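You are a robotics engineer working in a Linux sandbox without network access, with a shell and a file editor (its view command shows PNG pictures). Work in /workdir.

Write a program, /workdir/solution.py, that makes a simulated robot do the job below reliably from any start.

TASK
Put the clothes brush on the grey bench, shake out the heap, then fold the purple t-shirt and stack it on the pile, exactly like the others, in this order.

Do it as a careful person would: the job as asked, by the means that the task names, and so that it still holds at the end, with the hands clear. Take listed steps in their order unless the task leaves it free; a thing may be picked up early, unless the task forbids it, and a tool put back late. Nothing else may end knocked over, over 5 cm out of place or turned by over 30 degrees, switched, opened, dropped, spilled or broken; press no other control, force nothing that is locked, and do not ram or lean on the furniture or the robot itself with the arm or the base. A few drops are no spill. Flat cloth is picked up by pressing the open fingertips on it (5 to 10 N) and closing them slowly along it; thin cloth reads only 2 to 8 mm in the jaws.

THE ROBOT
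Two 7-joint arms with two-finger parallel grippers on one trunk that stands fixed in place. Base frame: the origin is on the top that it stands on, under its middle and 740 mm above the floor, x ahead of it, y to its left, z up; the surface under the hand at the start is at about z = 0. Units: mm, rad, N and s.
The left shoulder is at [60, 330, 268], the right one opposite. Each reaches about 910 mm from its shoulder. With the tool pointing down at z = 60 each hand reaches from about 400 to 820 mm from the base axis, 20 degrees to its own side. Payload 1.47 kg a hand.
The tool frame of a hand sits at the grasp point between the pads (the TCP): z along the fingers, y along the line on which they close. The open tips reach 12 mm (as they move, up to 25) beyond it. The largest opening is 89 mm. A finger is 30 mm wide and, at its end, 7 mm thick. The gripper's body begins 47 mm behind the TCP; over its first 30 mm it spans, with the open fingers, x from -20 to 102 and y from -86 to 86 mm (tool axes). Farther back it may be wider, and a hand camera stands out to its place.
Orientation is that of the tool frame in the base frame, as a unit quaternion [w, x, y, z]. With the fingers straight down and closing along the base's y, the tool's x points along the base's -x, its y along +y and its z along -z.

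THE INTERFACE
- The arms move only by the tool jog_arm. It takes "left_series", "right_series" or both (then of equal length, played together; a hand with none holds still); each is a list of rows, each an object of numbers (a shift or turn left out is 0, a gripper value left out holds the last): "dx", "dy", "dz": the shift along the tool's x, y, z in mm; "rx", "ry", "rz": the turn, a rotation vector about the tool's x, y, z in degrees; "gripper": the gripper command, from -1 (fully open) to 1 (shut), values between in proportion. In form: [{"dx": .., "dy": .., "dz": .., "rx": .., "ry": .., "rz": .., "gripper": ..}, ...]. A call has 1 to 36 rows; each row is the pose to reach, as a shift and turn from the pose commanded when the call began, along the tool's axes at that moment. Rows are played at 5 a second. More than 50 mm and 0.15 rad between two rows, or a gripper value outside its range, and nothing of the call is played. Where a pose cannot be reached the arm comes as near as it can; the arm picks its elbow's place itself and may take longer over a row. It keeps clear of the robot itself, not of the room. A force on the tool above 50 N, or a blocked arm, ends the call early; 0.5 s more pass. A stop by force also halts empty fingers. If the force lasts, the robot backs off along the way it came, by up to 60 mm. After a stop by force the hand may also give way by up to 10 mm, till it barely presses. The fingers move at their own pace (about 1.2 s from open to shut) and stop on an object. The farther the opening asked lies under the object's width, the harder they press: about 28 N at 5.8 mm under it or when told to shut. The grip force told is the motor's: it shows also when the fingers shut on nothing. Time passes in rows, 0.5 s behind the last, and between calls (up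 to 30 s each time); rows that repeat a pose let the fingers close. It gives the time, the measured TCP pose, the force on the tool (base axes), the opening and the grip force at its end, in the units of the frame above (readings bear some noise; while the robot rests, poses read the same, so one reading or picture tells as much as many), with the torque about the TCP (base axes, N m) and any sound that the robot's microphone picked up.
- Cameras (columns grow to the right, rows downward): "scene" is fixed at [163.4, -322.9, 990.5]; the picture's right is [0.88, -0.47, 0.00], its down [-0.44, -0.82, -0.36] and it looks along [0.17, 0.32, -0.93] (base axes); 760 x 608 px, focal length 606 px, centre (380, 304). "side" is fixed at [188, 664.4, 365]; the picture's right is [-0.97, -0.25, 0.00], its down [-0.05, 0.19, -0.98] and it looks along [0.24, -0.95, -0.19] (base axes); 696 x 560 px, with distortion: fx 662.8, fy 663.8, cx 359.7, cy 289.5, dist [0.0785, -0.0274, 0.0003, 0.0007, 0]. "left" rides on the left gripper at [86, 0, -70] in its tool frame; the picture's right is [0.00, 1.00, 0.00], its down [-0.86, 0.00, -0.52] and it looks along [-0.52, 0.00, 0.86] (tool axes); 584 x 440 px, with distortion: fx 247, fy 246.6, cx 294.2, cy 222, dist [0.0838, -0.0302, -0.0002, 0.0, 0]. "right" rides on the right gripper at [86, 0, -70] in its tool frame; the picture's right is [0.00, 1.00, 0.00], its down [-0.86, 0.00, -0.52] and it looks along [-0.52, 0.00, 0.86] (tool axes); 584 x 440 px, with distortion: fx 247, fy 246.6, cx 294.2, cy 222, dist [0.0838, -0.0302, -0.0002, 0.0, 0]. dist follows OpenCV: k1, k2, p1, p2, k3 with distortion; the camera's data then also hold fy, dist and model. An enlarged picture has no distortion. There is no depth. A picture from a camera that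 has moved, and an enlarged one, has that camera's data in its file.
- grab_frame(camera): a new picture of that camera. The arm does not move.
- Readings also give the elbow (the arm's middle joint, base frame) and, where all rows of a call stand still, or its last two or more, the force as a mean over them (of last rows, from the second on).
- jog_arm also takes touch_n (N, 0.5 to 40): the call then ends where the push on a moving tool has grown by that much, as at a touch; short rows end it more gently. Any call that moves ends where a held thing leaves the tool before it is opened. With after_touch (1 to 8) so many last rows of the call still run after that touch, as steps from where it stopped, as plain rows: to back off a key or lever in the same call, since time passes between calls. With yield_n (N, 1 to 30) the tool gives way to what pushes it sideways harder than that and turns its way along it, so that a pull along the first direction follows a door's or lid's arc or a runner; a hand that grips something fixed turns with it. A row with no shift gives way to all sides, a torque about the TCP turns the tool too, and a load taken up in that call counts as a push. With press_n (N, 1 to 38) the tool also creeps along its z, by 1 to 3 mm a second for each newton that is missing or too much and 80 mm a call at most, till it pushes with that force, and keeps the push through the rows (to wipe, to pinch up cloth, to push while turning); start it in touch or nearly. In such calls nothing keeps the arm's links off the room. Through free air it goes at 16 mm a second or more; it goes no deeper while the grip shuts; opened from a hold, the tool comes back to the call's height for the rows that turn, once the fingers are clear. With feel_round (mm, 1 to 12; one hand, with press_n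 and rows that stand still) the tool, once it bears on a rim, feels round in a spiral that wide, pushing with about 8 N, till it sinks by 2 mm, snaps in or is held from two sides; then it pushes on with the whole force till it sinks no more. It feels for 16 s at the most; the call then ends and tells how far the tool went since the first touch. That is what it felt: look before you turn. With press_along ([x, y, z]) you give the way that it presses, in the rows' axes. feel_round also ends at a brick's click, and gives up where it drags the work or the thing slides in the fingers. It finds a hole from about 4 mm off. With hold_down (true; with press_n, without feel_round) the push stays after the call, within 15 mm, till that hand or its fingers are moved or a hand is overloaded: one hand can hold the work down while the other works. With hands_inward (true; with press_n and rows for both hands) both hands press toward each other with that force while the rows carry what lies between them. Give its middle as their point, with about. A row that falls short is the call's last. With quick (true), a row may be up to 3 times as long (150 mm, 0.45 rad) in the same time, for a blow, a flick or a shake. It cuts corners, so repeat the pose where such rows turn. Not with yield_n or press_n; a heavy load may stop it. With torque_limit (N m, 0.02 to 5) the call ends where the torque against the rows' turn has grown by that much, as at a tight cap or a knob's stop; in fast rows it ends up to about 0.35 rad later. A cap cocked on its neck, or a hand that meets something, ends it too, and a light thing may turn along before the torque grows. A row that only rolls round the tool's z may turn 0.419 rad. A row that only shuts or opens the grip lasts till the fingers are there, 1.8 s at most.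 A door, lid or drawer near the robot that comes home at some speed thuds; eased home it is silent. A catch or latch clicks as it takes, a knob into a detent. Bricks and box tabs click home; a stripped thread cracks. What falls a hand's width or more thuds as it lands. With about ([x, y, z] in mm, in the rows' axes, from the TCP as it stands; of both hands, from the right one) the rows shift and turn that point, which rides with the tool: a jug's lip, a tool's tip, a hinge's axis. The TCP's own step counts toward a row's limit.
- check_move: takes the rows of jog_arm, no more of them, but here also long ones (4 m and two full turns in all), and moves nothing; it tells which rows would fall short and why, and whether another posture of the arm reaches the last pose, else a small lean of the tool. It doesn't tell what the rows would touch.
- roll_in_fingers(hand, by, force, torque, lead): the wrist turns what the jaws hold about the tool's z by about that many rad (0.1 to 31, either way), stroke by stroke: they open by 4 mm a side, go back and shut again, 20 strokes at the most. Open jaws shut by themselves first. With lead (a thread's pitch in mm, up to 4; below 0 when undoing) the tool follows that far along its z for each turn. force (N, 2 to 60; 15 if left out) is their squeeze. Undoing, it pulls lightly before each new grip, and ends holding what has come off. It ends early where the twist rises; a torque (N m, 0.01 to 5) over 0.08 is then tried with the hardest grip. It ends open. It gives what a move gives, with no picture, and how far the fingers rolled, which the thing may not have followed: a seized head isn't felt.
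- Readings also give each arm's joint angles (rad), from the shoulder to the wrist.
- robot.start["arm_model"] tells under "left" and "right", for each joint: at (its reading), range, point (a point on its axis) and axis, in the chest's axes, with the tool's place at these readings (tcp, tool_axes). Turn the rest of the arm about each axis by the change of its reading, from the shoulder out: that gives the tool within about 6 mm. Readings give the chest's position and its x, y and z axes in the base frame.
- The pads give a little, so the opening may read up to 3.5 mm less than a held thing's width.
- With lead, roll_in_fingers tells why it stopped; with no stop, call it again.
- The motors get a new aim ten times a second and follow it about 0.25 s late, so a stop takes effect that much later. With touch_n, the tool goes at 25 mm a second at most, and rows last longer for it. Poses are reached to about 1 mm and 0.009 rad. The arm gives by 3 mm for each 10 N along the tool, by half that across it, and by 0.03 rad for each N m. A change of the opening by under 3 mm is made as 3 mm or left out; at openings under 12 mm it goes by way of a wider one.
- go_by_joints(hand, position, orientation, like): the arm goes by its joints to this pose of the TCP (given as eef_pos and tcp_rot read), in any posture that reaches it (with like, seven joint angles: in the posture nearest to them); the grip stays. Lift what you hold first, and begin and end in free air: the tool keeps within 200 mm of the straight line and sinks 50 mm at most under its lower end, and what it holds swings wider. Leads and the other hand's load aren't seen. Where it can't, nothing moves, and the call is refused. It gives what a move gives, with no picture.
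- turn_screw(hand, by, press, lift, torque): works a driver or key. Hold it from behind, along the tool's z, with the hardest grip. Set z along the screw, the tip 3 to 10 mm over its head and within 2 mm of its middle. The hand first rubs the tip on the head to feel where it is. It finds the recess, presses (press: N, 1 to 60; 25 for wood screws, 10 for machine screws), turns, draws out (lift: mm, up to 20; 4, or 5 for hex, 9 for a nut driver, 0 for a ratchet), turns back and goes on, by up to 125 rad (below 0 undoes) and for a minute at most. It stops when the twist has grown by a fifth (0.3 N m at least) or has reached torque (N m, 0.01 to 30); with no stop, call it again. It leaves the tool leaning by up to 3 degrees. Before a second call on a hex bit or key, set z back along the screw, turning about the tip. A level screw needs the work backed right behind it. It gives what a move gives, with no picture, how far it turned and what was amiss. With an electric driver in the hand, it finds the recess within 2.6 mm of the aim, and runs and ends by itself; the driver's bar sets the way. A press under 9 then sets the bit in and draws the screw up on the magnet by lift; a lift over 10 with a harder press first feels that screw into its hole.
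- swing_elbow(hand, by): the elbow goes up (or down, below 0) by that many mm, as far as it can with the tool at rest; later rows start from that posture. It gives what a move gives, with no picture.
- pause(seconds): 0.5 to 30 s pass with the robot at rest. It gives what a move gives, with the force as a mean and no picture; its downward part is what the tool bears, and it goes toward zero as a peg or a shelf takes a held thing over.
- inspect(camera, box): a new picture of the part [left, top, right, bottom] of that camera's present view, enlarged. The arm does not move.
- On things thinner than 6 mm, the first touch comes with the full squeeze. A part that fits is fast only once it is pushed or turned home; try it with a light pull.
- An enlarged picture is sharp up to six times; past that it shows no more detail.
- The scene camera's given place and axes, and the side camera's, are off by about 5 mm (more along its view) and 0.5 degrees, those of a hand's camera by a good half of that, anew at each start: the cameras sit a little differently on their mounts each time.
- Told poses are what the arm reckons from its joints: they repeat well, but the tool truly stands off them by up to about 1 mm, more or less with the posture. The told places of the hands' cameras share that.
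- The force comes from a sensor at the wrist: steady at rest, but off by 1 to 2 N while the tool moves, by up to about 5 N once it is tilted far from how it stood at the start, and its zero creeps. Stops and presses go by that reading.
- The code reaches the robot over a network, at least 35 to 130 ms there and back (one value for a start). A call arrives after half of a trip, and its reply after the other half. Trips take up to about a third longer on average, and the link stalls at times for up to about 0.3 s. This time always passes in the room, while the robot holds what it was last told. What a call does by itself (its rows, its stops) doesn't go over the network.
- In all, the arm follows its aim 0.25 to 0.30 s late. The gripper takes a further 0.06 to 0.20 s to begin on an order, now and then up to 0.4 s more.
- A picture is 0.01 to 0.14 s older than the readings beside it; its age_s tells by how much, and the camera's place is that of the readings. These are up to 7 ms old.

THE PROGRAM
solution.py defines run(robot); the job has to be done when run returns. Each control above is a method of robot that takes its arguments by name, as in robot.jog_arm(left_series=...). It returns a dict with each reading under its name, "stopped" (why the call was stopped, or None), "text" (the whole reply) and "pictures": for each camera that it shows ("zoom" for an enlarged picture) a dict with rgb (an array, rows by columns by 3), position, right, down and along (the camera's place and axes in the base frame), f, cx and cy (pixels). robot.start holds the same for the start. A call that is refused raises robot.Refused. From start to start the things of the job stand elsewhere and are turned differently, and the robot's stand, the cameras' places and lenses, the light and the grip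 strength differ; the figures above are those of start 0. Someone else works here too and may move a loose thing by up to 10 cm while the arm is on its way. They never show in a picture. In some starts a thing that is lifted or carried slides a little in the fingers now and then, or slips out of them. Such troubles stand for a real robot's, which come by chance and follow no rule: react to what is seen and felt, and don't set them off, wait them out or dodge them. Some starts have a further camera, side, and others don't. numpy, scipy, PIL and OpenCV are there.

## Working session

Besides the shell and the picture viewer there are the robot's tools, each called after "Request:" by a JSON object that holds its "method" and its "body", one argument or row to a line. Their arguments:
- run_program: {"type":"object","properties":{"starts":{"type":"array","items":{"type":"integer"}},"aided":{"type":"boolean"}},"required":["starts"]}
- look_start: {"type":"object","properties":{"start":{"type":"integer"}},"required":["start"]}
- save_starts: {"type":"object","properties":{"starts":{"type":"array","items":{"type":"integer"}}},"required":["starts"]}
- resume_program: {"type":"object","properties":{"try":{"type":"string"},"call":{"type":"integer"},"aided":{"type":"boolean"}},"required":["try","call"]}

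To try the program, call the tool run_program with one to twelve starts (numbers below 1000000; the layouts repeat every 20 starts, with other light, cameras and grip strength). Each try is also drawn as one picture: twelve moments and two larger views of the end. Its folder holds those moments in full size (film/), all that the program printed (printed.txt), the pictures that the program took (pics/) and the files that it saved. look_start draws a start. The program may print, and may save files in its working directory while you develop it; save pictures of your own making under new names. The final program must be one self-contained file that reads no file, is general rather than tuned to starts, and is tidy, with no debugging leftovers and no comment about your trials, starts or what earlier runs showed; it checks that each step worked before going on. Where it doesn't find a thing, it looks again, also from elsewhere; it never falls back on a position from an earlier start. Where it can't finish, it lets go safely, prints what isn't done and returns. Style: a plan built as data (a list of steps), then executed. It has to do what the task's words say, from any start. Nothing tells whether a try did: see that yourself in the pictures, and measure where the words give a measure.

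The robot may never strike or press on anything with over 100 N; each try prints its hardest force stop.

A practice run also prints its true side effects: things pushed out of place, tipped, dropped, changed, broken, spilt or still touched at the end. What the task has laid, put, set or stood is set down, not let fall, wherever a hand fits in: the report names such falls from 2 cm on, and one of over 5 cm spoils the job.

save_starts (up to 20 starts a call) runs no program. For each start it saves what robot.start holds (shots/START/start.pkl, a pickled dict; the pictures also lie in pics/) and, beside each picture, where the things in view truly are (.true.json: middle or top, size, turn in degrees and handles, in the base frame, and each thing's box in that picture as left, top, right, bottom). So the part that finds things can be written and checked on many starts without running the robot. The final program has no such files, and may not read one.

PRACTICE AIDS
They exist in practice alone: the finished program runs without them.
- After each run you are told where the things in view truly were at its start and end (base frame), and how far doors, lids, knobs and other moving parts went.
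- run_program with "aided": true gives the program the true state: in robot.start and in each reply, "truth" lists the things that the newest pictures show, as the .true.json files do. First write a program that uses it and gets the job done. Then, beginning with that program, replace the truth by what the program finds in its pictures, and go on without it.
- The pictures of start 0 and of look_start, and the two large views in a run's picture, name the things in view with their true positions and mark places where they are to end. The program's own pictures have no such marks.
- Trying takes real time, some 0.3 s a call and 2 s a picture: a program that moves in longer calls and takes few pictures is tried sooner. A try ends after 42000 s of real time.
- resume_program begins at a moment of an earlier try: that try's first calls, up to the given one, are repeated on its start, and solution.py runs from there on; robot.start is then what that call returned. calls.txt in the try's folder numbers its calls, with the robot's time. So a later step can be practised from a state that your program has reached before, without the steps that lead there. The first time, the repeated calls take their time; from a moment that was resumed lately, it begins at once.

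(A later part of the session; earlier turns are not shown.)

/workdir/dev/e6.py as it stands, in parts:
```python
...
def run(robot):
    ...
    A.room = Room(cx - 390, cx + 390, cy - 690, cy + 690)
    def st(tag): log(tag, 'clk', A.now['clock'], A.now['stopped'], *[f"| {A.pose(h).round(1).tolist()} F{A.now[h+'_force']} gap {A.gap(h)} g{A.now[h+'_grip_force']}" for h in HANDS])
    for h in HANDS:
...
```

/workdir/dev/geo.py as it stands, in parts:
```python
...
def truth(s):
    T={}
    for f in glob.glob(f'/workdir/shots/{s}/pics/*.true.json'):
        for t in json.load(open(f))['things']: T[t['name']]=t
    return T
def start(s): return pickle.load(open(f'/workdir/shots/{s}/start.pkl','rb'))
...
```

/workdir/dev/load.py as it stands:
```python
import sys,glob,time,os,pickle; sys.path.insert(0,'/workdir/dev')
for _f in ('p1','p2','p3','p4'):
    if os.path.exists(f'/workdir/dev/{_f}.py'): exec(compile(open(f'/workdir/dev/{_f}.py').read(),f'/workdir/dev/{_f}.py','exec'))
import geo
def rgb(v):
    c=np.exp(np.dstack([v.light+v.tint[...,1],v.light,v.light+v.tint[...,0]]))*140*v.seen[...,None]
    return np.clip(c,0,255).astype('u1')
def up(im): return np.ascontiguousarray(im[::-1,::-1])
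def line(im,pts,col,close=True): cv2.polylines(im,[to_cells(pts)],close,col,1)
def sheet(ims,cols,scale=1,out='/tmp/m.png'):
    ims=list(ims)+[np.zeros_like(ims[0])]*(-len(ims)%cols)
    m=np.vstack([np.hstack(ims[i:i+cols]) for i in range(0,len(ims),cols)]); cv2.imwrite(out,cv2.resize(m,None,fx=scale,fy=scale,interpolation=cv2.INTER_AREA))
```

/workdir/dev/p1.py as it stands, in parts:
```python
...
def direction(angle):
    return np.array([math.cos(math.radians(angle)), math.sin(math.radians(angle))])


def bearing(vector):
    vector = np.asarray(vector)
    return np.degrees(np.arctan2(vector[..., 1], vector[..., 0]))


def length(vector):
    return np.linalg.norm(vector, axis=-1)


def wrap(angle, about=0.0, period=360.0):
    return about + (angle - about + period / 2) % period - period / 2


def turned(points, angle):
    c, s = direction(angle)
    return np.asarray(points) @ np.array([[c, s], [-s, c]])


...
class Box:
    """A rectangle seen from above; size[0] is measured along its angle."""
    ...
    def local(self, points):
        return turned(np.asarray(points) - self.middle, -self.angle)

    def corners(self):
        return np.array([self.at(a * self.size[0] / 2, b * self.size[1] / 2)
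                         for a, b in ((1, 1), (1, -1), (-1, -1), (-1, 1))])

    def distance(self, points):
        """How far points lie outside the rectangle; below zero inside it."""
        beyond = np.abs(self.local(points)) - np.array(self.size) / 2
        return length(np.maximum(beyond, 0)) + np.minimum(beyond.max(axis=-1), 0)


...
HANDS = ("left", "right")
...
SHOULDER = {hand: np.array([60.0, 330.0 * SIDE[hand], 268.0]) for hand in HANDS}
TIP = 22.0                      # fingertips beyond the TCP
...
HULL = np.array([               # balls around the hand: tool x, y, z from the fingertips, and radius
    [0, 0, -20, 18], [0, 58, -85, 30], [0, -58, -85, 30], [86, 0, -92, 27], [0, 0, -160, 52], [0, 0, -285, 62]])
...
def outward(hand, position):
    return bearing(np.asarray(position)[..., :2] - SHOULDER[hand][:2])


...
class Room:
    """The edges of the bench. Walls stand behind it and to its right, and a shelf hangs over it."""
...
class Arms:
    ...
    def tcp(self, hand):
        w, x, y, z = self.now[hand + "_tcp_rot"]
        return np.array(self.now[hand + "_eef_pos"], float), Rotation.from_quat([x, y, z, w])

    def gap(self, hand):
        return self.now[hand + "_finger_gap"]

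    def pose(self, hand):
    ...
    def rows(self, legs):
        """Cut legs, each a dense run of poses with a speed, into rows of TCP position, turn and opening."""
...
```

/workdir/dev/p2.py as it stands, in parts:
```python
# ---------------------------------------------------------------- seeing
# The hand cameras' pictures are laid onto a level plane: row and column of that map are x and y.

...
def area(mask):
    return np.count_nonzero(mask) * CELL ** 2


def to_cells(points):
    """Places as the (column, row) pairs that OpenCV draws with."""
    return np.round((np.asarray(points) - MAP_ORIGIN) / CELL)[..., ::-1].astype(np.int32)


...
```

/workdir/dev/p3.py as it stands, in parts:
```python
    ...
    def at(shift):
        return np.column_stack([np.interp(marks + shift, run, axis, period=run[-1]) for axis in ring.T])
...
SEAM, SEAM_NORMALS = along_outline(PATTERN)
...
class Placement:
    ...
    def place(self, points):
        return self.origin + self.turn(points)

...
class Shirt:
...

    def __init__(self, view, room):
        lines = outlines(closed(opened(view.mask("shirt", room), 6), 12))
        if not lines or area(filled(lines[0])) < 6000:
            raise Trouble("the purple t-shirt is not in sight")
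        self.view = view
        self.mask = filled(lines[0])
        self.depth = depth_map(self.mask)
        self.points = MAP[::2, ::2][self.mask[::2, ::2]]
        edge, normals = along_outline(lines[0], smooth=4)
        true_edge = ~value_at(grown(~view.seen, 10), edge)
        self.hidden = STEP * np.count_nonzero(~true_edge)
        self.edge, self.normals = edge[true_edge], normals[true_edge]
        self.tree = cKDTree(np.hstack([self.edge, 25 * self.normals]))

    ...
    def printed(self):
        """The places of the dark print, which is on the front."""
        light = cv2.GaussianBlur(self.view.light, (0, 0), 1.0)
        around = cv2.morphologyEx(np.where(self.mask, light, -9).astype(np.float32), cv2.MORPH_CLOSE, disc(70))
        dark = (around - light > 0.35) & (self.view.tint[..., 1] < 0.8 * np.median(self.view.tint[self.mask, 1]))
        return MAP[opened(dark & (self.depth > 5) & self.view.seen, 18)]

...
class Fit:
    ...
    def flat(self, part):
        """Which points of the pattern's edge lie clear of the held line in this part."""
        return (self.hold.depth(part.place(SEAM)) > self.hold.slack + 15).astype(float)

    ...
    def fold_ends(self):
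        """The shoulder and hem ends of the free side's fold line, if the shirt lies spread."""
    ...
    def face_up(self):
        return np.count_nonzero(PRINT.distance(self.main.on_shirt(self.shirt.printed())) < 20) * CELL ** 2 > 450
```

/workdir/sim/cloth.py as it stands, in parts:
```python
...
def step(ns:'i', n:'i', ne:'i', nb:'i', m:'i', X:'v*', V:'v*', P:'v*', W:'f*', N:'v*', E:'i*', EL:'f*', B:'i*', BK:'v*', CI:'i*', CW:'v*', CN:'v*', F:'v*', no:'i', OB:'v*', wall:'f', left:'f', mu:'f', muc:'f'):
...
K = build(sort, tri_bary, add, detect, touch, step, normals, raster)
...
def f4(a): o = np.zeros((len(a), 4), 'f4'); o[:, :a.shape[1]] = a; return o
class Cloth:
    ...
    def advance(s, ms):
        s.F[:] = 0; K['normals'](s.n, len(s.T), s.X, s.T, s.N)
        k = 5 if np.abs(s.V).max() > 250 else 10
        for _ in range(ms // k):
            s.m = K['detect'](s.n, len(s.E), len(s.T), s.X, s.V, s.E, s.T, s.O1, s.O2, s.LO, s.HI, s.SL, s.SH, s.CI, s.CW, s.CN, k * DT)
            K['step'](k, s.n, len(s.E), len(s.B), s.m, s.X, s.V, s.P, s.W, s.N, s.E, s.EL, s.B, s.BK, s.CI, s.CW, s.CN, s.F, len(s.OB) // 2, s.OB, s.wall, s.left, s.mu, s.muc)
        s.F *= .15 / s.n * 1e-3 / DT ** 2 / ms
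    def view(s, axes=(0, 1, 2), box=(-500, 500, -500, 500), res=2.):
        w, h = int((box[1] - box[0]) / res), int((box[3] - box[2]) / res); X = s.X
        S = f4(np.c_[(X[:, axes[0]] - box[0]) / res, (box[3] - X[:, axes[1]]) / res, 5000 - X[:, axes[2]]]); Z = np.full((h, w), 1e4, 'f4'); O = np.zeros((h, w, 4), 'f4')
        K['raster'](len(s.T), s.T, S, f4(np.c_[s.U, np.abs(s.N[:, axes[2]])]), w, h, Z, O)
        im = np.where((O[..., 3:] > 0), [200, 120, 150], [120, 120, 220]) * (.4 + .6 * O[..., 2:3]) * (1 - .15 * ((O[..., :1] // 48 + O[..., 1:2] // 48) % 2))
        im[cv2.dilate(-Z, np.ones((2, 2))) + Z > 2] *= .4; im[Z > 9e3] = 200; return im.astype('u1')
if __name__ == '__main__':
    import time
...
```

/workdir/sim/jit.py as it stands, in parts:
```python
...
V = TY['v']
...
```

```bash
cd /workdir; cat > sim/mock.py <<'EOF'
import sys,os,time,pickle,traceback
os.environ['OMP_NUM_THREADS']='1'; os.environ['OPENBLAS_NUM_THREADS']='1'
sys.path.insert(0,'/workdir/sim'); exec(open('/workdir/dev/load.py').read()); cv2.setNumThreads(1)
from cloth import Cloth,K,f4
def heap(seed,c):
    fn=f'/workdir/sim/heap{seed}.npy'
    if not os.path.exists(fn):
        r=np.random.RandomState(seed); q=Cloth(); q.X[:,1]-=300
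        def go(ids,d,T):
            q.W[:]=1; q.W[ids]=0; q.V[ids,:3]=np.array(d)/T
            for _ in range(int(T*50)): q.advance(20)
        for k in range(2):
            ids=[r.randint(q.n)]; go(ids,[0,0,750],1.2); go(ids,[0,0,0],.4)
            for _ in range(4): go(ids,[*r.randn(2)*60,-170],.4)
            go([],[0,0,0],.6)
        np.save(fn,q.X)
    X=np.load(fn); X[:,:2]-=(X[:,:2].max(0)+X[:,:2].min(0))/2; return X
def col(t,l): return 150*np.exp(np.array([t[0]+.02,0,t[1]-.08])+l)
class Thing:
    def __init__(s,name,box,z,h): s.name,s.box,s.z,s.h=name,box,z,h
class Mock:
    class Refused(Exception): pass
    def __init__(s,no,seed=0,c=16,layers=99):
        s.rnd=np.random.RandomState(seed*100+no); T=geo.truth(no); S=geo.start(no); s.layers=layers
        cx,cy=[t for n,t in T.items() if 'bench' in n][0]['top'][:2]; s.room=Room(cx-390,cx+400,cy-690,cy+690)
        g=lambda k:[t for n,t in T.items() if k in n]
        p=g('pink')[0]; b=g('brush')[0]; t=g('tray')
        bx=lambda t,size,ref:Box(np.array(t['centre'][:2]),size,wrap(t.get('turn',t.get('turn_deg',0))+ref,0,180))
        s.pile=Thing('pile',Box(np.array(p['centre'][:2]),(372,286),s.rnd.uniform(-8,8)),0,44)
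        s.brush=Thing('brush',Box(np.array(b['centre'][:2]),(126,42),s.rnd.uniform(-90,90)),44,30)
        s.tray=Thing('tray',Box(np.array(t[0]['centre'][:2]) if t else np.array([cx+20,cy+520.]),(310,230),s.rnd.uniform(-6,6)),0,50); s.tray0=s.tray.box.middle.copy()
        s.c=Cloth(c=c); X=heap((no+seed*7)%20,c); X[:,:2]=turned(X[:,:2],s.rnd.uniform(0,360))
        lo,hi=s.pile.box.corners()[:,1].max(),s.tray.box.corners()[:,1].min()
        X[:,:2]+=[cx,(lo+hi)/2]; X[:,2]+=40; s.c.X[:]=X; s.c.wall,s.c.left=s.room.back,s.room.left
        s.p={h:np.array(S[h+'_eef_pos'],float) for h in HANDS}; s.R={h:Rotation.from_quat(np.roll(S[h+'_tcp_rot'],-1)) for h in HANDS}
        s.g=dict.fromkeys(HANDS,89.); s.aimg=dict(s.g); s.att={h:None for h in HANDS}; s.rigid={h:None for h in HANDS}; s.stop={h:0. for h in HANDS}
        s.t=0; s.awake=0; s.still=0; s.film=[]; s.F={h:np.zeros(3) for h in HANDS}; s.warned={}; s.moved=False; s.npic=0; s.tag=''
        s.err={h:(s.rnd.randn(3)*1.6,Rotation.from_rotvec(s.rnd.randn(3)*.003)) for h in HANDS}
        s.obstacles(); s.idle(1); s.awake=0; s.start=s.read()
    def obstacles(s):
        o=[]
        for t in (s.pile,s.tray):
            if t.z<50: o+=[[*t.box.middle,0,math.sin(math.radians(t.box.angle))],[t.box.size[0]/2-10,t.box.size[1]/2-10,t.z+t.h,10]]
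        for h in HANDS: o+=[[*SHOULDER[h][:2],0,0],[0,0,330,65]]
        o+=[[0,0,0,0],[0,0,900,35]]
        s.c.OB=np.array(o,'f4')
    def tip(s,h): return s.p[h]+s.R[h].apply([0,0,TIP])
    def read(s,stopped=None):
        d=dict(clock=s.t,stopped=stopped,text='',pictures={})
        for h in HANDS:
            w=s.p[h]-s.R[h].apply([76,0,247])-SHOULDER[h]; l=length(w); up=np.array([0,0,1.])-w*w[2]/l/l
            d.update({h+'_eef_pos':s.p[h].tolist(),h+'_tcp_rot':np.roll(s.R[h].as_quat(),1).tolist(),h+'_finger_gap':round(s.g[h],1),h+'_force':s.F[h].round(1).tolist(),h+'_grip_force':28.*(s.g[h]>s.aimg[h]+.5),
                      h+'_elbow':SHOULDER[h]+w*.45+up/length(up)*math.sqrt(max(330**2-l*l/4,0))})
        return d
    def warn(s,k,v):
        if v<s.warned.get(k,(0,))[0]: s.warned[k]=(round(float(v)),round(s.t),s.tag)
    def check(s):
        B={}
        for h in HANDS:
            w=s.p[h]-s.R[h].apply([0,0,247]); out=direction(outward(h,s.tip(h))); f=s.R[h].apply([0,0,1]); w=w-76*np.array([*(out*-f[2]),f[:2]@out])
            s.warn('reach '+h,649-length(w-SHOULDER[h]))
            b=B[h]=s.tip(h)+s.R[h].apply(HULL[:,:3]); r=HULL[:,3]
            s.warn('wall '+h,min((s.room.back-b[:,0]-r).min(),(b[:,1]-s.room.right-r).min()))
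            s.warn('shelf '+h,(np.maximum(s.room.back-300-b[:,0],700-b[:,2])-r).min())
            s.warn('floor '+h,(b[1:,2]-r[1:]).min())
            for o in HANDS: s.warn('base '+h,(np.hypot(length(b[:,:2]-SHOULDER[o][:2]),np.maximum(b[:,2]-330,0))-r-65).min())
            s.warn('pole '+h,(length(b[:,:2])-r-35).min())
            s.warn('roll '+h,170-abs(wrap(bearing(s.R[h].apply([1,0,0])) -bearing(out))) if f[2]<-.8 else 0)
            for t in (s.tray,s.pile):
                if s.rigid[h] is not t and 'tray' not in s.tag and 'room' not in s.tag: s.warn(t.name+' '+h,(np.hypot(np.maximum(t.box.distance(b[:,:2]),0),np.maximum(b[:,2]-t.z-t.h,0))-r*[.2,1,1,1,1,1]).min())
        s.warn('hands',(length(B['left'][:,None]-B['right'][None])-HULL[:,3]-HULL[:,3:]).min()-15)
    def cloth(s,dt=.02):
        c=s.c; c.W[:]=1; held=False
        for h in HANDS:
            if s.att[h]:
                ids,loc,side,g0=s.att[h]; q=loc.copy(); k=min(1,s.g[h]/g0); q[:,1]=side*(s.g[h]/2-1)+(loc[:,1]-side*g0/2)*k; 
                c.W[ids]=0; c.V[ids,:3]=(s.tip(h)+s.R[h].apply(q)-c.X[ids,:3])/dt; held|=np.abs(c.V[ids]).max()>1
        if held: s.still=0
        if s.still<15:
            c.advance(20); s.awake+=dt; s.moved=True; s.still=s.still+1 if np.percentile(np.abs(c.V[:,:3]).max(1),99)<12 else 0
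            for h in HANDS: s.F[h]=.7*s.F[h]+.3*(c.F[s.att[h][0],:3].sum(0) if s.att[h] else 0)
            m=c.X[:,2]>-5
            if s.tray.z>40: s.warn('cloth on tray',(np.maximum(s.tray.box.distance(c.X[:,:2]),c.X[:,2]-s.tray.z-s.tray.h)-3).min())
        s.t+=dt
    def idle(s,T):
        for _ in range(int(T*50)): s.fingers(); s.cloth()
    def top(s,h,xy=None):
        t=s.tip(h); z=44. if s.pile.box.distance(t[:2])<0 else 0.; q=s.R[h].inv().apply(s.c.X[:,:3]-t)
        m=(np.abs(q[:,0])<22)&(np.abs(np.abs(q[:,1])-s.g[h]/2)<12)
        return z,m,q
    def fingers(s):
        for h in HANDS:
            g,a=s.g[h],s.aimg[h]
            if a<g and a<5 and not s.att[h] and not s.rigid[h] and g>20:
                t=s.tip(h); s.stop[h]=0
                if s.brush.box.distance(t[:2])<-8 and t[2]<s.brush.z+25: s.rigid[h]=s.brush; s.stop[h]=39
                elif abs(s.tray.box.distance(t[:2]))<18 and t[2]<s.tray.z+40: s.rigid[h]=s.tray; s.stop[h]=2.8
                else:
                    z,m,q=s.top(h); m&=q[:,2]<9
                    if m.any():
                        ids=np.nonzero(m)[0]; side=np.sign(q[ids,1])
                        if len(set(side))==1:
                            far=np.nonzero((np.abs(q[:,0])<22)&(q[:,1]*-side[0]>0)&(np.abs(q[:,1])<g/2)&(q[:,2]<9))[0]; q[far,1]=-side[0]*g/2; ids=np.r_[ids,far]; side=np.sign(q[ids,1])
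                        s.att[h]=(ids,q[ids],side,g); s.stop[h]=min(2+len(ids)*.35,12)
                if s.rigid[h]: r=s.rigid[h]; r.rel=(s.R[h].inv().apply([*(r.box.middle-t[:2]),r.z-t[2]]),r.box.angle-bearing(s.R[h].apply([0,1,0])))
            if a>g+.01 and g>s.stop[h]+3:
                if s.att[h]: s.att[h]=None; s.still=0; s.F[h]*=0
                if s.rigid[h]: r=s.rigid[h]; r.z=44. if s.pile.box.distance(r.box.middle)<0 else 0.; r.box.angle=wrap(r.box.angle,0,180); s.rigid[h]=None; s.obstacles()
                s.stop[h]=0
            s.g[h]=max(g+np.clip(a-g,-1.5,1.5),min(s.stop[h],g))
            if r:=s.rigid[h]:
                q=s.tip(h)+s.R[h].apply(r.rel[0]); r.box.middle=q[:2]; r.z=q[2]; r.box.angle=r.rel[1]+bearing(s.R[h].apply([0,1,0]))
                if r is s.tray: s.obstacles()
    def jog_arm(s,left_series=None,right_series=None,quick=False,touch_n=None,press_n=None):
        ser={h:x for h,x in zip(HANDS,(left_series,right_series)) if x}; n={len(x) for x in ser.values()}
        if len(n)>1 or not 1<=min(n)<=36 or (quick and press_n): raise s.Refused('rows')
        n=min(n); P={};Q={};G={}; dur=np.full(n,.2)
        for h,x in ser.items():
            a=np.array([[0]*6+[1-2*s.aimg[h]/89]]+[[r[k] for k in('dx','dy','dz','rx','ry','rz','gripper')] for r in x]); r=Rotation.from_rotvec(a[:,3:6],degrees=True)
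            d=length(np.diff(a[:,:3],axis=0)); w=(r[:-1].inv()*r[1:]).magnitude()
            if d.max()>50*(1+2*quick) or w.max()>.15*(1+2*quick) or np.abs(a[:,6]).max()>1: raise s.Refused(f'row too long {d.max():.0f} {w.max():.2f}')
            P[h]=s.p[h]+s.R[h].apply(a[:,:3]); Q[h]=s.R[h]*r; G[h]=(1-a[:,6])*44.5
            if touch_n: dur=np.maximum(dur,d/25)
            dur=np.maximum(dur,np.where((d<.5)&(np.abs(np.diff(G[h]))>12),np.abs(np.diff(G[h]))/74+.2,0))
            if press_n:
                z,m,q=s.top(h); t=s.tip(h); z+=min(1+m.sum()*.5,max(s.c.X[m,2].max()-z,0)*.6+1) if m.any() else 0
                s.warn('press start '+h,22-(t[2]-z)); P[h][1:,2]-=min(t[2]-z,22); dur[0]=1.5
        T=np.r_[0,np.cumsum(dur)]; sl={h:Slerp(T,Q[h]) for h in ser}; F0={h:s.F[h].copy() for h in HANDS}; why=None; end=T[-1]; t=0; u=np.zeros(2); cut=1e9
        while t<end+.5:
            t+=.02; 
            for h in ser:
                ta=min(max(t-.13,0),end,cut); k=.14 if t<end+.4 else .6
                s.p[h]=s.p[h]+k*(np.array([np.interp(ta,T,x) for x in P[h].T])-s.p[h]); s.R[h]=s.R[h]*Rotation.from_rotvec(k*(s.R[h].inv()*sl[h](ta)).as_rotvec())
                s.aimg[h]=G[h][min(np.searchsorted(T,max(t-.1,1e-3)),n)]
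                r=s.rigid[h]; hit=r and r.z<(44 if s.pile.box.distance(r.box.middle)<0 else 0)-.5
                hit=hit or (touch_n and s.tip(h)[2]<(44 if s.pile.box.distance(s.tip(h)[:2])<0 else 0))
                if touch_n and not why and (hit or length(s.F[h]-F0[h])>touch_n): why='touch'; end=min(t,end); cut=ta
                if length(s.F[h])>15: s.warn('pull '+h,-length(s.F[h]))
            s.fingers(); s.cloth()
            if round(t*50)%10==0: s.check()
        s.idle(.14); s.snap(); return s.read(why)
    def go_by_joints(s,hand,position,orientation,like):
        s.p[hand]=np.array(position); s.R[hand]=Rotation.from_quat(np.roll(orientation,-1)); s.t+=3; return s.read()
    def pause(s,seconds): s.idle(seconds); return s.read()
    def grab_frame(s,camera):
        s.idle(.3); s.npic+=1; h=camera; R=s.R[h]; ax=np.array([[0,1,0],[-.857,0,-.515],[-.515,0,.857]]); told=R.apply(ax); pos=s.p[h]+R.apply([86,0,-70])
        A=(R*s.err[h][1]).apply(ax); E=pos+R.apply(s.err[h][0]); w,hh,f=584,440,247.
        u,v=np.meshgrid(np.arange(w,dtype='f4'),np.arange(hh,dtype='f4')); d=np.dstack([(u-294)/f,(v-222)/f,np.ones_like(u)])@A.astype('f4')
        k=np.where(d[...,2]<-.01,-E[2]/np.minimum(d[...,2],-.01),1e4); x,y=E[0]+k*d[...,0],E[1]+k*d[...,1]; r=s.room
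        im=np.empty((hh,w,3),'f4'); im[:]=col((0,0),0); im[(x<r.near)|(y>r.left)]=col((.1,-.2),-.6); im[(x>r.back-3)]=col((0,0),-1); im[(x>r.back+6)|((y<r.right)&(x>r.near))]=col((.03,-.05),.25)
        Z=np.where((x>r.near)&(y<r.left),k+2,1e4).astype('f4'); O=np.zeros((hh,w,4),'f4')
        def S(X): q=(X-E)@A.T; return f4(np.c_[294+f*q[:,0]/q[:,2],222+f*q[:,1]/q[:,2],q[:,2]])
        for t,name,sz in ((s.pile,'pile',(340,276)),(s.tray,'tray',None),(s.brush,'brush',None)):
            b=Box(t.box.at(-8),sz,t.box.angle) if sz else t.box; gx,gy=np.meshgrid(np.linspace(-.5,.5,7),np.linspace(-.5,.5,7))
            X=np.c_[b.middle+turned(np.c_[gx.ravel()*b.size[0],gy.ravel()*b.size[1]],b.angle),np.full(49,t.z+t.h)]; i=np.array([a*7+c for a in range(6) for c in range(6)])
            Z0=Z.copy(); K['raster'](72,np.r_[np.c_[i,i+1,i+7],np.c_[i+1,i+8,i+7]].astype('i4').copy(),S(X),f4(X),w,hh,Z,O); im[Z<Z0]=col(COLOURS[name],-.3)
        c=s.c; Z0=Z.copy(); K['raster'](len(c.T),c.T,S(c.X[:,:3]),f4(np.c_[c.U,np.abs(c.N[:,2])]),w,hh,Z,O); m=Z<Z0; o=O[m]
        pr=(o[:,3]>0)&((((np.abs(o[:,0])-52)/42)**2+((o[:,1]-208)/30)**2<1)|((np.abs(o[:,0])<95)&(np.abs(o[:,1]-186)<4)))
        im[m]=np.where(pr[:,None],col((.09,.33),-1.3),col(COLOURS['shirt'],-.7))*(.7+.3*o[:,2:3])
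        im=np.clip(cv2.GaussianBlur(im,(0,0),.6)+s.rnd.randn(hh,w,3)*2,0,255).astype('u1')
        d=s.read(); d['pictures']={h:dict(rgb=im,position=pos,right=told[0],down=told[1],along=told[2],f=f,cx=294,cy=222)}; return d
    def draw(s,res=5.):
        r=s.room; y0=s.pile.box.middle[1]-200; c=s.c; X=c.X.copy(); N=c.N.copy()
        c.X[:,0],c.X[:,1]=-X[:,1],X[:,0]; bx=(-r.left-60,-r.left+1240,r.near-10,r.back+20); a=c.view((0,1,2),bx,res)
        px=lambda p:np.int32(np.c_[(-p[:,1]-bx[0])/res,(bx[3]-p[:,0])/res])
        for t in (s.pile,s.tray,s.brush): cv2.polylines(a,[px(t.box.corners())],True,(0,90,0))
        cv2.polylines(a,[px(np.array([[r.near,r.left],[r.back,r.left],[r.back,r.right]]))],False,(0,0,0))
        for h in HANDS:
            cv2.circle(a,px(SHOULDER[h][None])[0].tolist(),int(65/res),(90,90,90))
            if s.tip(h)[2]<250 or s.att[h]: cv2.circle(a,px(s.tip(h)[None])[0].tolist(),3,(0,0,0) if h=='left' else (0,200,255),-1)
        c.X[:]=X; cv2.putText(a,f'{s.t:.0f} {s.tag[:14]} z{s.tip("left")[2]:.0f},{s.tip("right")[2]:.0f}',(2,10),0,.35,(0,0,0)); return a
    def snap(s):
        if s.moved and s.awake>0: s.film.append(s.draw()); s.moved=False
    def judge(s):
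        q=s.pile.box.local(s.c.X[:,:2]); lo,hi=q.min(0),q.max(0); off=np.r_[lo+[186,143],hi-[186,143]]
        neck=np.argmin(length(s.c.U-[0,10])); near=length(q-q[neck])<14
        chest=np.argmin(length(s.c.U-[0,150])); K['normals'](s.c.n,len(s.c.T),s.c.X,s.c.T,s.c.N)
        ok=np.abs(off).max()<25 and np.abs(hi-lo-[372,286]).max()<25 and s.c.X[neck,2]>s.c.X[near,2].max()-3 and s.c.N[chest,2]<-.5 and q[neck,0]>100 and abs(q[neck,1])<30
        return f'{"OK  " if ok else "FAIL"} edges {off.round().astype(int).tolist()} neck {q[neck].round().tolist()} z {s.c.X[:,2].min():.0f}..{s.c.X[:,2].max():.0f} tray {length(s.tray.box.middle-s.tray0):.0f} awake {s.awake:.0f}s t {s.t:.0f} pics {s.npic}'
exec(compile(open('/workdir/dev/dbg.py').read(),'/workdir/dev/dbg.py','exec'))
if __name__=='__main__':
    import contextlib
    kw={a.split('=')[0]:eval(a.split('=')[1]) for a in sys.argv[1:] if '=' in a}; lim=kw.pop('lim',500)
    for no in [int(a) for a in sys.argv[1:] if '=' not in a]:
        d=f'/tmp/mk/{no}'; os.system(f'rm -rf {d}; mkdir -p {d}'); os.chdir(d); t0=time.time(); m=Mock(no,**kw); DBG.update(mock=m,limit=lambda:m.awake>lim)
        with contextlib.redirect_stdout(open('printed.txt','w')):
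            try: run(m)
            except BaseException: print(traceback.format_exc())
        pickle.dump(m.film,open('film.pkl','wb')); np.save('X.npy',m.c.X); cv2.imwrite('end.png',m.draw(2.))
        print(no,m.judge(),f'{time.time()-t0:.0f}s',m.warned); print(''.join('    '+l for l in open('printed.txt') if not l.startswith('done')),end='',flush=True)
EOF
cat > dev/dbg.py <<'EOF'


import time as _time, functools as _ft, traceback as _tb, builtins as _bi
DBG = dict(mock=None, limit=None, job=None, n=0, hours=2.6)
_run = run
class _Limit(BaseException): pass
def _fmt(v):
    if isinstance(v, np.ndarray): return str(v.round(1).tolist())
    if isinstance(v, (float, np.floating)): return f'{v:.1f}'
    if isinstance(v, dict): return '{' + ', '.join(f'{k}: {_fmt(x)}' for k, x in v.items()) + '}'
    if isinstance(v, (list, tuple)): return '(' + ', '.join(map(_fmt, v)) + ')'
    if isinstance(v, Box): return f'Box{_fmt((v.middle, v.size, v.angle))}'
    if isinstance(v, (str, int, bool, type(None), np.integer, np.bool_)): return str(v)
    return type(v).__name__
def log(*a): _bi.print(f"{DBG['job'].arms.now['clock']:6.1f}", *map(_fmt, a), file=DBG['log'], flush=True)
def _after(cls, name, fn):
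    old = getattr(cls, name)
    @_ft.wraps(old)
    def new(self, *a, **k):
        r = old(self, *a, **k)
        try: fn(self, r, *a, **k)
        except Exception: log('dbg error', _tb.format_exc())
        return r
    setattr(cls, name, new)
def _image(shirt):
    v = shirt.view
    im = np.clip(np.exp(np.dstack([v.light + v.tint[..., 1], v.light, v.light + v.tint[..., 0]])) * 190 * v.seen[..., None], 0, 255).astype('u1')
    for c in to_cells(shirt.edge): im[c[1], c[0]] = (0, 255, 255)
    return im
def _save(im, tag):
    r = DBG['job'].room; a, b = to_cells([r.near + 60, r.left - 1120]), to_cells([r.back + 20, r.left + 40]); a = np.maximum(a, 0)
    im = np.ascontiguousarray(im[a[1]:b[1], a[0]:b[0]][::-1, ::-1]); DBG['n'] += 1
    cv2.putText(im, f"{DBG['n']} {DBG['job'].arms.now['clock']:.0f}s {tag}", (3, 14), 0, .45, (0, 255, 0)); cv2.imwrite(f"d{DBG['n']:02d}.png", im)
def _shirt(self, r, *a, **k):
    DBG['shirt'] = self; _save(_image(self), f'area {area(self.mask) / 1000:.0f} hid {self.hidden:.0f}')
def _fit(self, r, *a, **k):
    f = self.fit; im = _image(f.shirt)
    for part, c in ((f.main, (0, 255, 0)), (f.flap, (255, 200, 0))):
        for p in to_cells(part.place(SEAM)[f.flat(part) > 0]): im[p[1], p[0]] = c
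    cv2.polylines(im, [to_cells(f.hold.ends)], False, (0, 0, 255))
    for p in to_cells(f.shirt.printed()): im[p[1], p[0]] = (255, 255, 255)
    spots = f.spots()
    for s in spots.values(): cv2.circle(im, to_cells(s[0]).tolist(), 4, (0, 128, 255))
    DBG['n'] -= 1; _save(im, f'fit {f.score:.0f} up {f.face_up()} hid {f.shirt.hidden:.0f}')
    log('FIT', DBG['n'], f.score, 'held', f.held, 'up', f.face_up(), 'ends', f.fold_ends(), list(spots))
    if m := DBG['mock']:
        log('   true held', DBG.get('held'))
def _send(self, r, rows, options):
    n = self.now; DBG['calls'] = DBG.get('calls', 0) + 1
    log('  jog', len(rows), options, n['stopped'] or '', *[f"| {h[0]} {self.pose(h)[:5].round().astype(int).tolist()} gap {self.gap(h)} g{n[h + '_grip_force']} F{n[h + '_force']}" for h in rows[0]])
    if (m := DBG['mock']) and all(m.att.values()): DBG['held'] = np.array([m.c.U[m.att[h][0]].mean(0)[::-1] for h in HANDS])
    if DBG['limit'](): raise _Limit
_after(Shirt, '__init__', _shirt); _after(Job, 'see_fit', _fit); _after(Arms, 'send', _send)
def _trace(name):
    old = getattr(Job, name)
    @_ft.wraps(old)
    def new(self, *a, **k):
        log('>', name, a, k or '')
        r = old(self, *a, **k)
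        if r is not None: log('<', name, r)
        return r
    setattr(Job, name, new)
for _n in 'find grasp free_place pinch lay shake_and_trail see_tail stretch_and_lay best_pair second_line check_shape lay_packet note_hold'.split():
    if hasattr(Job, _n): _trace(_n)
def _step(step):
    old = step.action
    def new(job):
        DBG['job'] = job; log('=====', step.name, f"real {(_time.time() - DBG['t0']) / 60:.0f} min")
        if DBG['mock']: DBG['mock'].tag = step.name
        if step.name == DBG.get('until'): raise _Limit
        try: return old(job)
        except Exception as e: log('!!!!!', step.name, repr(e)); raise
    step.action = new
for _s in PLAN: _step(_s)
def run(robot):
    DBG.update(log=open('log.txt', 'w'), n=0, t0=_time.time())
    if not DBG['mock']: DBG['limit'] = lambda: _time.time() - DBG['t0'] > DBG['hours'] * 3600 or DBG['job'].arms.now['clock'] > DBG.get('clock', 1e9)
    try: _run(robot)
    except _Limit: print('limit')
EOF
cat > sim/film.py <<'EOF'
import sys,pickle,cv2,numpy as np
f=pickle.load(open(f'/tmp/mk/{sys.argv[1]}/film.pkl','rb')); print(len(f)); a=[int(x) for x in sys.argv[2:]]; f=f[slice(*a)] if a else f; f=f[:48]; c=6
f+=[f[0]*0]*(-len(f)%c); cv2.imwrite('/tmp/m.png',np.vstack([np.hstack(f[i:i+c]) for i in range(0,len(f),c)]))
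EOF
python3 - <<'EOF'
import re
s=open('/workdir/dev/p3.py').read()
s=s.replace("""        dark = (around - light > 0.35) & (self.view.tint[..., 1] < 0.8 * np.median(self.view.tint[self.mask, 1]))""","""        blue = cv2.GaussianBlur(self.view.tint[..., 1], (0, 0), 1.5)
        dark = (around - light > 0.27) & (blue < 0.85 * np.median(blue[self.mask]))""")
open('/workdir/dev/p3.py','w').write(s)
EOF
timeout 550 python3 sim/mock.py 0 lim=200
```

```text
0 FAIL edges [-23, 444, 0, 414] neck [-2.0, 546.0] z 1..51 tray 0 awake 1s t 88 pics 13 13s {}
    could not put the brush on the bench: the fingers did not close on the thing
    could not put the brush on the bench: the fingers did not close on the thing
    could not put the brush on the bench: the fingers did not close on the thing
    could not put the brush on the bench: the fingers did not close on the thing
    could not put the brush on the bench: the fingers did not close on the thing
    not done: put the brush on the bench, make room, shake out the heap, spread the shirt, fold the first side, fold the second side, fold the hem under, put the tray back, stack the shirt on the pile, clear the hands
```

```bash
cd /workdir; head -30 /tmp/mk/0/log.txt | cut -c1-220; python3 -c "
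import sys; sys.path.insert(0,'dev'); import geo
for k,v in geo.truth(0).items(): print(k,v)" | cut -c1-330 | grep -i -E "brush|pink|tray|bench"
```

```text
   1.0 ===== look over the bench real 0 min
   9.2   jog 5 {quick: True}  | l [270, 590, 310, 51, 0] gap 89.0 g0.0 F[0.0, 0.0, 0.0]
   9.2 > find (pile, right, [395.0, -541.2], (340.0, 276.0), ((44.0, function))) 
  10.7   jog 4 {quick: True}  | r [353, -515, 340, -32, 18] gap 89.0 g0.0 F[0.0, 0.0, 0.0]
  10.7 < find (Box([354.7, -520.8], (342.3, 277.8), 1.0), 44.0)
  10.7 ===== put the brush on the bench real 0 min
  10.7 > free_place () 
  12.6   jog 5 {quick: True}  | r [469, -716, 340, -43, 18] gap 89.0 g0.0 F[0.0, 0.0, 0.0]
  12.6 < free_place ([610.0, -735.0], 45.0)
  12.6 > find (brush, right, [361.4, -450.6], (122.0, 42.0), ((74.0, method), (30.0, function))) {tolerance: 22}
  14.6   jog 5 {quick: True}  | r [315, -432, 340, -22, 18] gap 89.0 g0.0 F[0.0, 0.0, 0.0]
  14.6 < find (Box([344.7, -419.3], (124.5, 41.5), 38.5), 74.0)
  14.6 > grasp (right, [344.7, -419.3], 38.5, 50.0, 80, (26, 50)) 
  17.9   jog 12 {}  | r [345, -419, 95, 38, 0] gap 80.0 g0.0 F[0.0, 0.0, 0.0]
  20.5   jog 10 {touch_n: 6}  | r [345, -419, 50, 38, 0] gap 80.0 g0.0 F[0.0, 0.0, 0.0]
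  23.2   jog 9 {}  | r [345, -419, 50, 38, 0] gap 0.0 g0.0 F[0.0, 0.0, 0.0]
  26.2   jog 11 {}  | r [345, -419, 170, 38, 0] gap 80.0 g0.0 F[0.0, 0.0, 0.0]
  26.2 !!!!! put the brush on the bench Trouble('the fingers did not close on the thing')
  26.2 ===== put the brush on the bench real 0 min
  26.2 > free_place () 
  28.0   jog 6 {quick: True}  | r [469, -716, 340, -43, 18] gap 89.0 g0.0 F[0.0, 0.0, 0.0]
  28.0 < free_place ([610.0, -735.0], 45.0)
  28.0 > find (brush, right, [361.4, -450.6], (122.0, 42.0), ((74.0, method), (30.0, function))) {tolerance: 22}
  30.0   jog 5 {quick: True}  | r [315, -432, 340, -22, 18] gap 89.0 g0.0 F[0.0, 0.0, 0.0]
  30.0 < find (Box([344.8, -419.4], (124.5, 41.6), 39.0), 74.0)
  30.0 > grasp (right, [344.8, -419.4], 39.0, 50.0, 80, (26, 50)) 
  33.3   jog 12 {}  | r [345, -419, 95, 39, 0] gap 80.0 g0.0 F[0.0, 0.0, 0.0]
  35.9   jog 10 {touch_n: 6}  | r [345, -419, 50, 39, 0] gap 80.0 g0.0 F[0.0, 0.0, 0.0]
  38.6   jog 9 {}  | r [345, -419, 50, 39, 0] gap 0.0 g0.0 F[0.0, 0.0, 0.0]
  41.6   jog 11 {}  | r [345, -419, 170, 39, 0] gap 80.0 g0.0 F[0.0, 0.0, 0.0]
clothes brush {'name': 'clothes brush', 'centre': [345.0, -422.0, 59.0], 'size': [126.0, 42.0, 30.0], 'yaw': -9.0, 'tilt': 0, 'foot_top_z': [44.0, 74.0]}
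grey bench {'name': 'grey bench', 'top': [345.0, -253.0, 0.0], 'size': [1380.0, 780.0], 'yaw': -90.0}
laundry tray {'name': 'laundry tray', 'centre': [478.0, 282.0, 25.0], 'size': [310.0, 230.0, 50.0], 'yaw': -161.0, 'tilt': 0, 'foot_top_z': [0.0, 50.0], 'box': [307, 78, 485, 289]}
folded pink t-shirt {'name': 'folded pink t-shirt', 'centre': [363.0, -523.0, 34.0], 'size': [286.0, 372.0, 20.0], 'yaw': -92.0, 'tilt': 0, 'foot_top_z': [25.0, 44.0]}
```

```bash
cd /workdir; python3 - <<'EOF'
s=open('sim/mock.py').read()
s=s.replace("if a<g and a<5 and not","if a<g and s.final[h]<5 and not")
s=s.replace("s.t=0; s.awake=0;","s.final=dict(s.g); s.t=0; s.awake=0;")
s=s.replace("G[h]=(1-a[:,6])*44.5\n","G[h]=(1-a[:,6])*44.5; s.final[h]=G[h][-1]\n")
s=s.replace("(372,286),s.rnd.uniform(-8,8))","(372,286),wrap(p['yaw']+90,0,180))").replace("(126,42),s.rnd.uniform(-90,90))","(126,42),b['yaw'])").replace("(310,230),s.rnd.uniform(-6,6))","(310,230),wrap(t[0]['yaw'],0,180) if t else 5)")
open('sim/mock.py','w').write(s)
EOF
python3 -c "
import sys; sys.path.insert(0,'dev'); import geo
for s in range(20):
    T=geo.truth(s); g=lambda k:([t for n,t in T.items() if k in n] or [{}])[0]
    print(s,g('bench')['top'][:2],'pile',g('pink')['centre'][:2],g('pink')['yaw']+90,'tray',g('tray').get('centre',[0,0])[:2],(g('tray').get('yaw',0)+90)%180-90,'brush',g('brush')['centre'][:2],g('brush')['yaw'], [ (n[:12],t.get('centre',[0,0])[:2]) for n,t in T.items() if 'purple' in n])"
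(timeout 550 python3 sim/mock.py 0 lim=200 > /tmp/o0 2>&1 &  timeout 550 python3 sim/mock.py 3 lim=200 >/tmp/o1 2>&1; wait); cat /tmp/o0 /tmp/o1
```

```text
0 [345.0, -253.0] pile [363.0, -523.0] -2.0 tray [478.0, 282.0] 19.0 brush [345.0, -422.0] -9.0 [('purple t-shi', [337.0, -20.0])]
1 [345.0, -253.0] pile [409.0, -484.0] -4.0 tray [401.0, 203.0] -3.0 brush [396.0, -383.0] -11.0 [('purple t-shi', [353.0, -65.0])]
2 [345.0, -203.0] pile [412.0, -468.0] 17.0 tray [402.0, 306.0] 27.0 brush [362.0, -379.0] 10.0 [('purple t-shi', [353.0, -15.0])]
3 [295.0, -153.0] pile [354.0, -423.0] 5.0 tray [343.0, 330.0] -12.0 brush [324.0, -326.0] -2.0 [('purple t-shi', [302.0, 59.0])]
4 [295.0, 147.0] pile [376.0, -88.0] 11.0 tray [181.0, 650.0] 24.0 brush [336.0, 6.0] 4.0 [('purple t-shi', [287.0, 356.0])]
5 [295.0, 147.0] pile [390.0, -108.0] 21.0 tray [196.0, 656.0] -3.0 brush [334.0, -23.0] 14.0 [('purple t-shi', [302.0, 359.0])]
6 [295.0, -153.0] pile [368.0, -406.0] 15.0 tray [443.0, 338.0] -9.0 brush [322.0, -316.0] 8.0 [('purple t-shi', [303.0, 34.0])]
7 [245.0, -203.0] pile [345.0, -465.0] -8.0 tray [372.0, 302.0] -16.0 brush [337.0, -364.0] -15.0 [('purple t-shi', [252.0, 9.0])]
8 [345.0, -3.0] pile [420.0, -256.0] 10.0 tray [259.0, 565.0] -4.0 brush [381.0, -162.0] 3.0 [('purple t-shi', [336.0, 230.0])]
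9 [295.0, 147.0] pile [328.0, -90.0] -2.0 tray [194.0, 644.0] 3.0 brush [310.0, 10.0] -9.0 [('purple t-shi', [303.0, 358.0])]
10 [295.0, -203.0] pile [378.0, -433.0] -13.0 tray [318.0, 335.0] -5.0 brush [379.0, -331.0] -20.0 [('purple t-shi', [303.0, -16.0])]
11 [295.0, 147.0] pile [320.0, -99.0] 4.0 tray [203.0, 674.0] 9.0 brush [292.0, -1.0] -3.0 [('purple t-shi', [303.0, 334.0])]
12 [295.0, -303.0] pile [335.0, -578.0] 6.0 tray [325.0, 215.0] -14.0 brush [302.0, -481.0] -1.0 [('purple t-shi', [287.0, -70.0])]
13 [345.0, -103.0] pile [384.0, -348.0] 19.0 tray [367.0, 392.0] 11.0 brush [331.0, -261.0] 12.0 [('purple t-shi', [353.0, 85.0])]
14 [295.0, -253.0] pile [393.0, -494.0] 16.0 tray [0, 0] 0 brush [345.0, -404.0] 9.0 [('purple t-shi', [303.0, -66.0])]
15 [295.0, -103.0] pile [345.0, -354.0] 9.0 tray [418.0, 451.0] 12.0 brush [309.0, -259.0] 1.0 [('purple t-shi', [303.0, 84.0])]
16 [295.0, 147.0] pile [321.0, -76.0] -11.0 tray [0, 0] 0 brush [319.0, 25.0] -18.0 [('purple t-shi', [288.0, 356.0])]
17 [345.0, -153.0] pile [397.0, -402.0] -14.0 tray [409.0, 368.0] -27.0 brush [401.0, -300.0] -21.0 [('purple t-shi', [353.0, 35.0])]
18 [295.0, -203.0] pile [380.0, -445.0] -2.0 tray [437.0, 322.0] 8.0 brush [363.0, -345.0] -10.0 [('purple t-shi', [302.0, 9.0])]
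19 [345.0, -303.0] pile [351.0, -557.0] -12.0 tray [423.0, 168.0] 9.0 brush [350.0, -455.0] -19.0 [('purple t-shi', [338.0, -94.0])]
0 FAIL edges [-304, 474, -450, 336] neck [-382.0, 418.0] z -22781..-22515 tray 828 awake 93s t 163 pics 20 105s {}
    could not shake out the heap: the purple t-shirt is not in sight
    could not shake out the heap: the purple t-shirt is not in sight
    could not shake out the heap: the purple t-shirt is not in sight
    could not shake out the heap: the purple t-shirt is not in sight
    not done: shake out the heap, spread the shirt, fold the first side, fold the second side, fold the hem under, put the tray back, stack the shirt on the pile, clear the hands
3 FAIL edges [-2, 507, -95, 746] neck [-34.0, 469.0] z 1..53 tray 768 awake 201s t 293 pics 29 161s {'shelf left': (-11, 100, 'shake out the heap')}
    could not spread the shirt: no two corners of the shirt can be made out
    could not shake out the heap: the purple t-shirt is not in sight
    could not shake out the heap: the purple t-shirt is not in sight
    limit
```

```bash
cd /workdir; python3 sim/film.py 3; grep -v jog /tmp/mk/3/log.txt | cut -c1-220 | sed -n 14,70p
```

```text
60
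  36.7 < find (Box([344.8, 331.6], (312.3, 231.7), -12.0), 50.0)
  38.9 > grasp (right, [321.7, 223.0], -12.0, 16.0, 45, (0.8, 8)) 
  62.1 ===== shake out the heap real 0 min
  68.6 > pinch ({left: ([263.8, -195.0], -92.6)}) {top: 14}
  75.0 > shake_and_trail (720) 
  81.6 < shake_and_trail [270.0, -60.0]
  85.6 > see_tail (left, [310.0, -20.0]) 
  87.3 < see_tail ([285.0, 65.0], 104.6)
  87.3 > pinch ({left: ([278.2, 91.1], -75.4)}) {top: 8}
  93.1 > shake_and_trail (880) 
 100.4 < shake_and_trail [270.0, -60.0]
 100.4 > see_tail (right, [310.0, -100.0]) 
 102.4 < see_tail ([370.0, 105.0], 134.1)
 109.4 > see_tail (left, [310.0, -20.0]) 
 111.0 < see_tail ([372.5, 110.0], 114.6)
 111.0 > pinch ({left: ([361.3, 134.5], -65.4)}) {top: 8}
 116.9 > shake_and_trail (880) 
 124.2 < shake_and_trail [270.0, -60.0]
 124.2 > see_tail (right, [310.0, -100.0]) 
 126.2 < see_tail ([297.5, 50.0], 100.3)
 133.2 > see_tail (left, [310.0, -20.0]) 
 134.8 < see_tail ([310.0, 55.0], 115.3)
 134.8 > pinch ({left: ([298.4, 79.4], -64.7)}) {top: 8}
 140.7 > shake_and_trail (880) 
 147.9 < shake_and_trail [270.0, -60.0]
 147.9 > see_tail (right, [310.0, -100.0]) 
 150.0 < see_tail ([315.0, 135.0], 102.8)
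 150.0 > pinch ({right: ([309.0, 161.3], 102.8)}) {top: 8}
 156.0 > stretch_and_lay (465.8, 470) 
 164.6 > lay ([235.0, 140.5], [617.0, 140.5], 455.0, 14, 540.2) 
 170.8 > note_hold ([617.0, 140.5], 540.2, -1, 73.0) 
 170.8 ===== spread the shirt real 1 min
 172.9 FIT 9 -56.0 held [[28.3, -36.2], [568.2, -54.2]] up False ends None ((hem, 1), (hem, -1), (shoulder, 1), (shoulder, -1), (sleeve, 1), (sleeve, -1))
 172.9    true held [[602.1, -201.3], [86.7, 73.2]]
 172.9 > best_pair () 
 172.9 !!!!! spread the shirt Trouble('no two corners of the shirt can be made out')
 172.9 ===== shake out the heap real 1 min
 177.6 > pinch ({left: ([552.0, -157.2], -130.5)}) {top: 14}
 184.1 > shake_and_trail (720) 
 191.0 < shake_and_trail [270.0, -60.0]
 195.0 > see_tail (left, [310.0, -20.0]) 
 196.6 < see_tail ([240.0, 15.0], 82.0)
 196.6 > pinch ({left: ([243.7, 41.7], -98.0)}) {top: 8}
 202.5 > shake_and_trail (880) 
 209.8 < shake_and_trail [270.0, -60.0]
 209.8 > see_tail (right, [310.0, -100.0]) 
 211.8 !!!!! shake out the heap Trouble('the purple t-shirt is not in sight')
 223.0 ===== shake out the heap real 2 min
 227.3 > pinch ({left: ([386.4, 148.5], -51.7)}) {top: 14}
 233.1 > shake_and_trail (720) 
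 239.7 < shake_and_trail [270.0, -60.0]
 243.7 > see_tail (left, [310.0, -20.0]) 
 245.4 < see_tail ([286.8, 195.0], 123.3)
 245.4 > pinch ({left: ([272.0, 217.6], -56.7)}) {top: 8}
 251.2 > shake_and_trail (880) 
 258.5 < shake_and_trail [270.0, -60.0]
 258.5 > see_tail (right, [310.0, -100.0]) 
```

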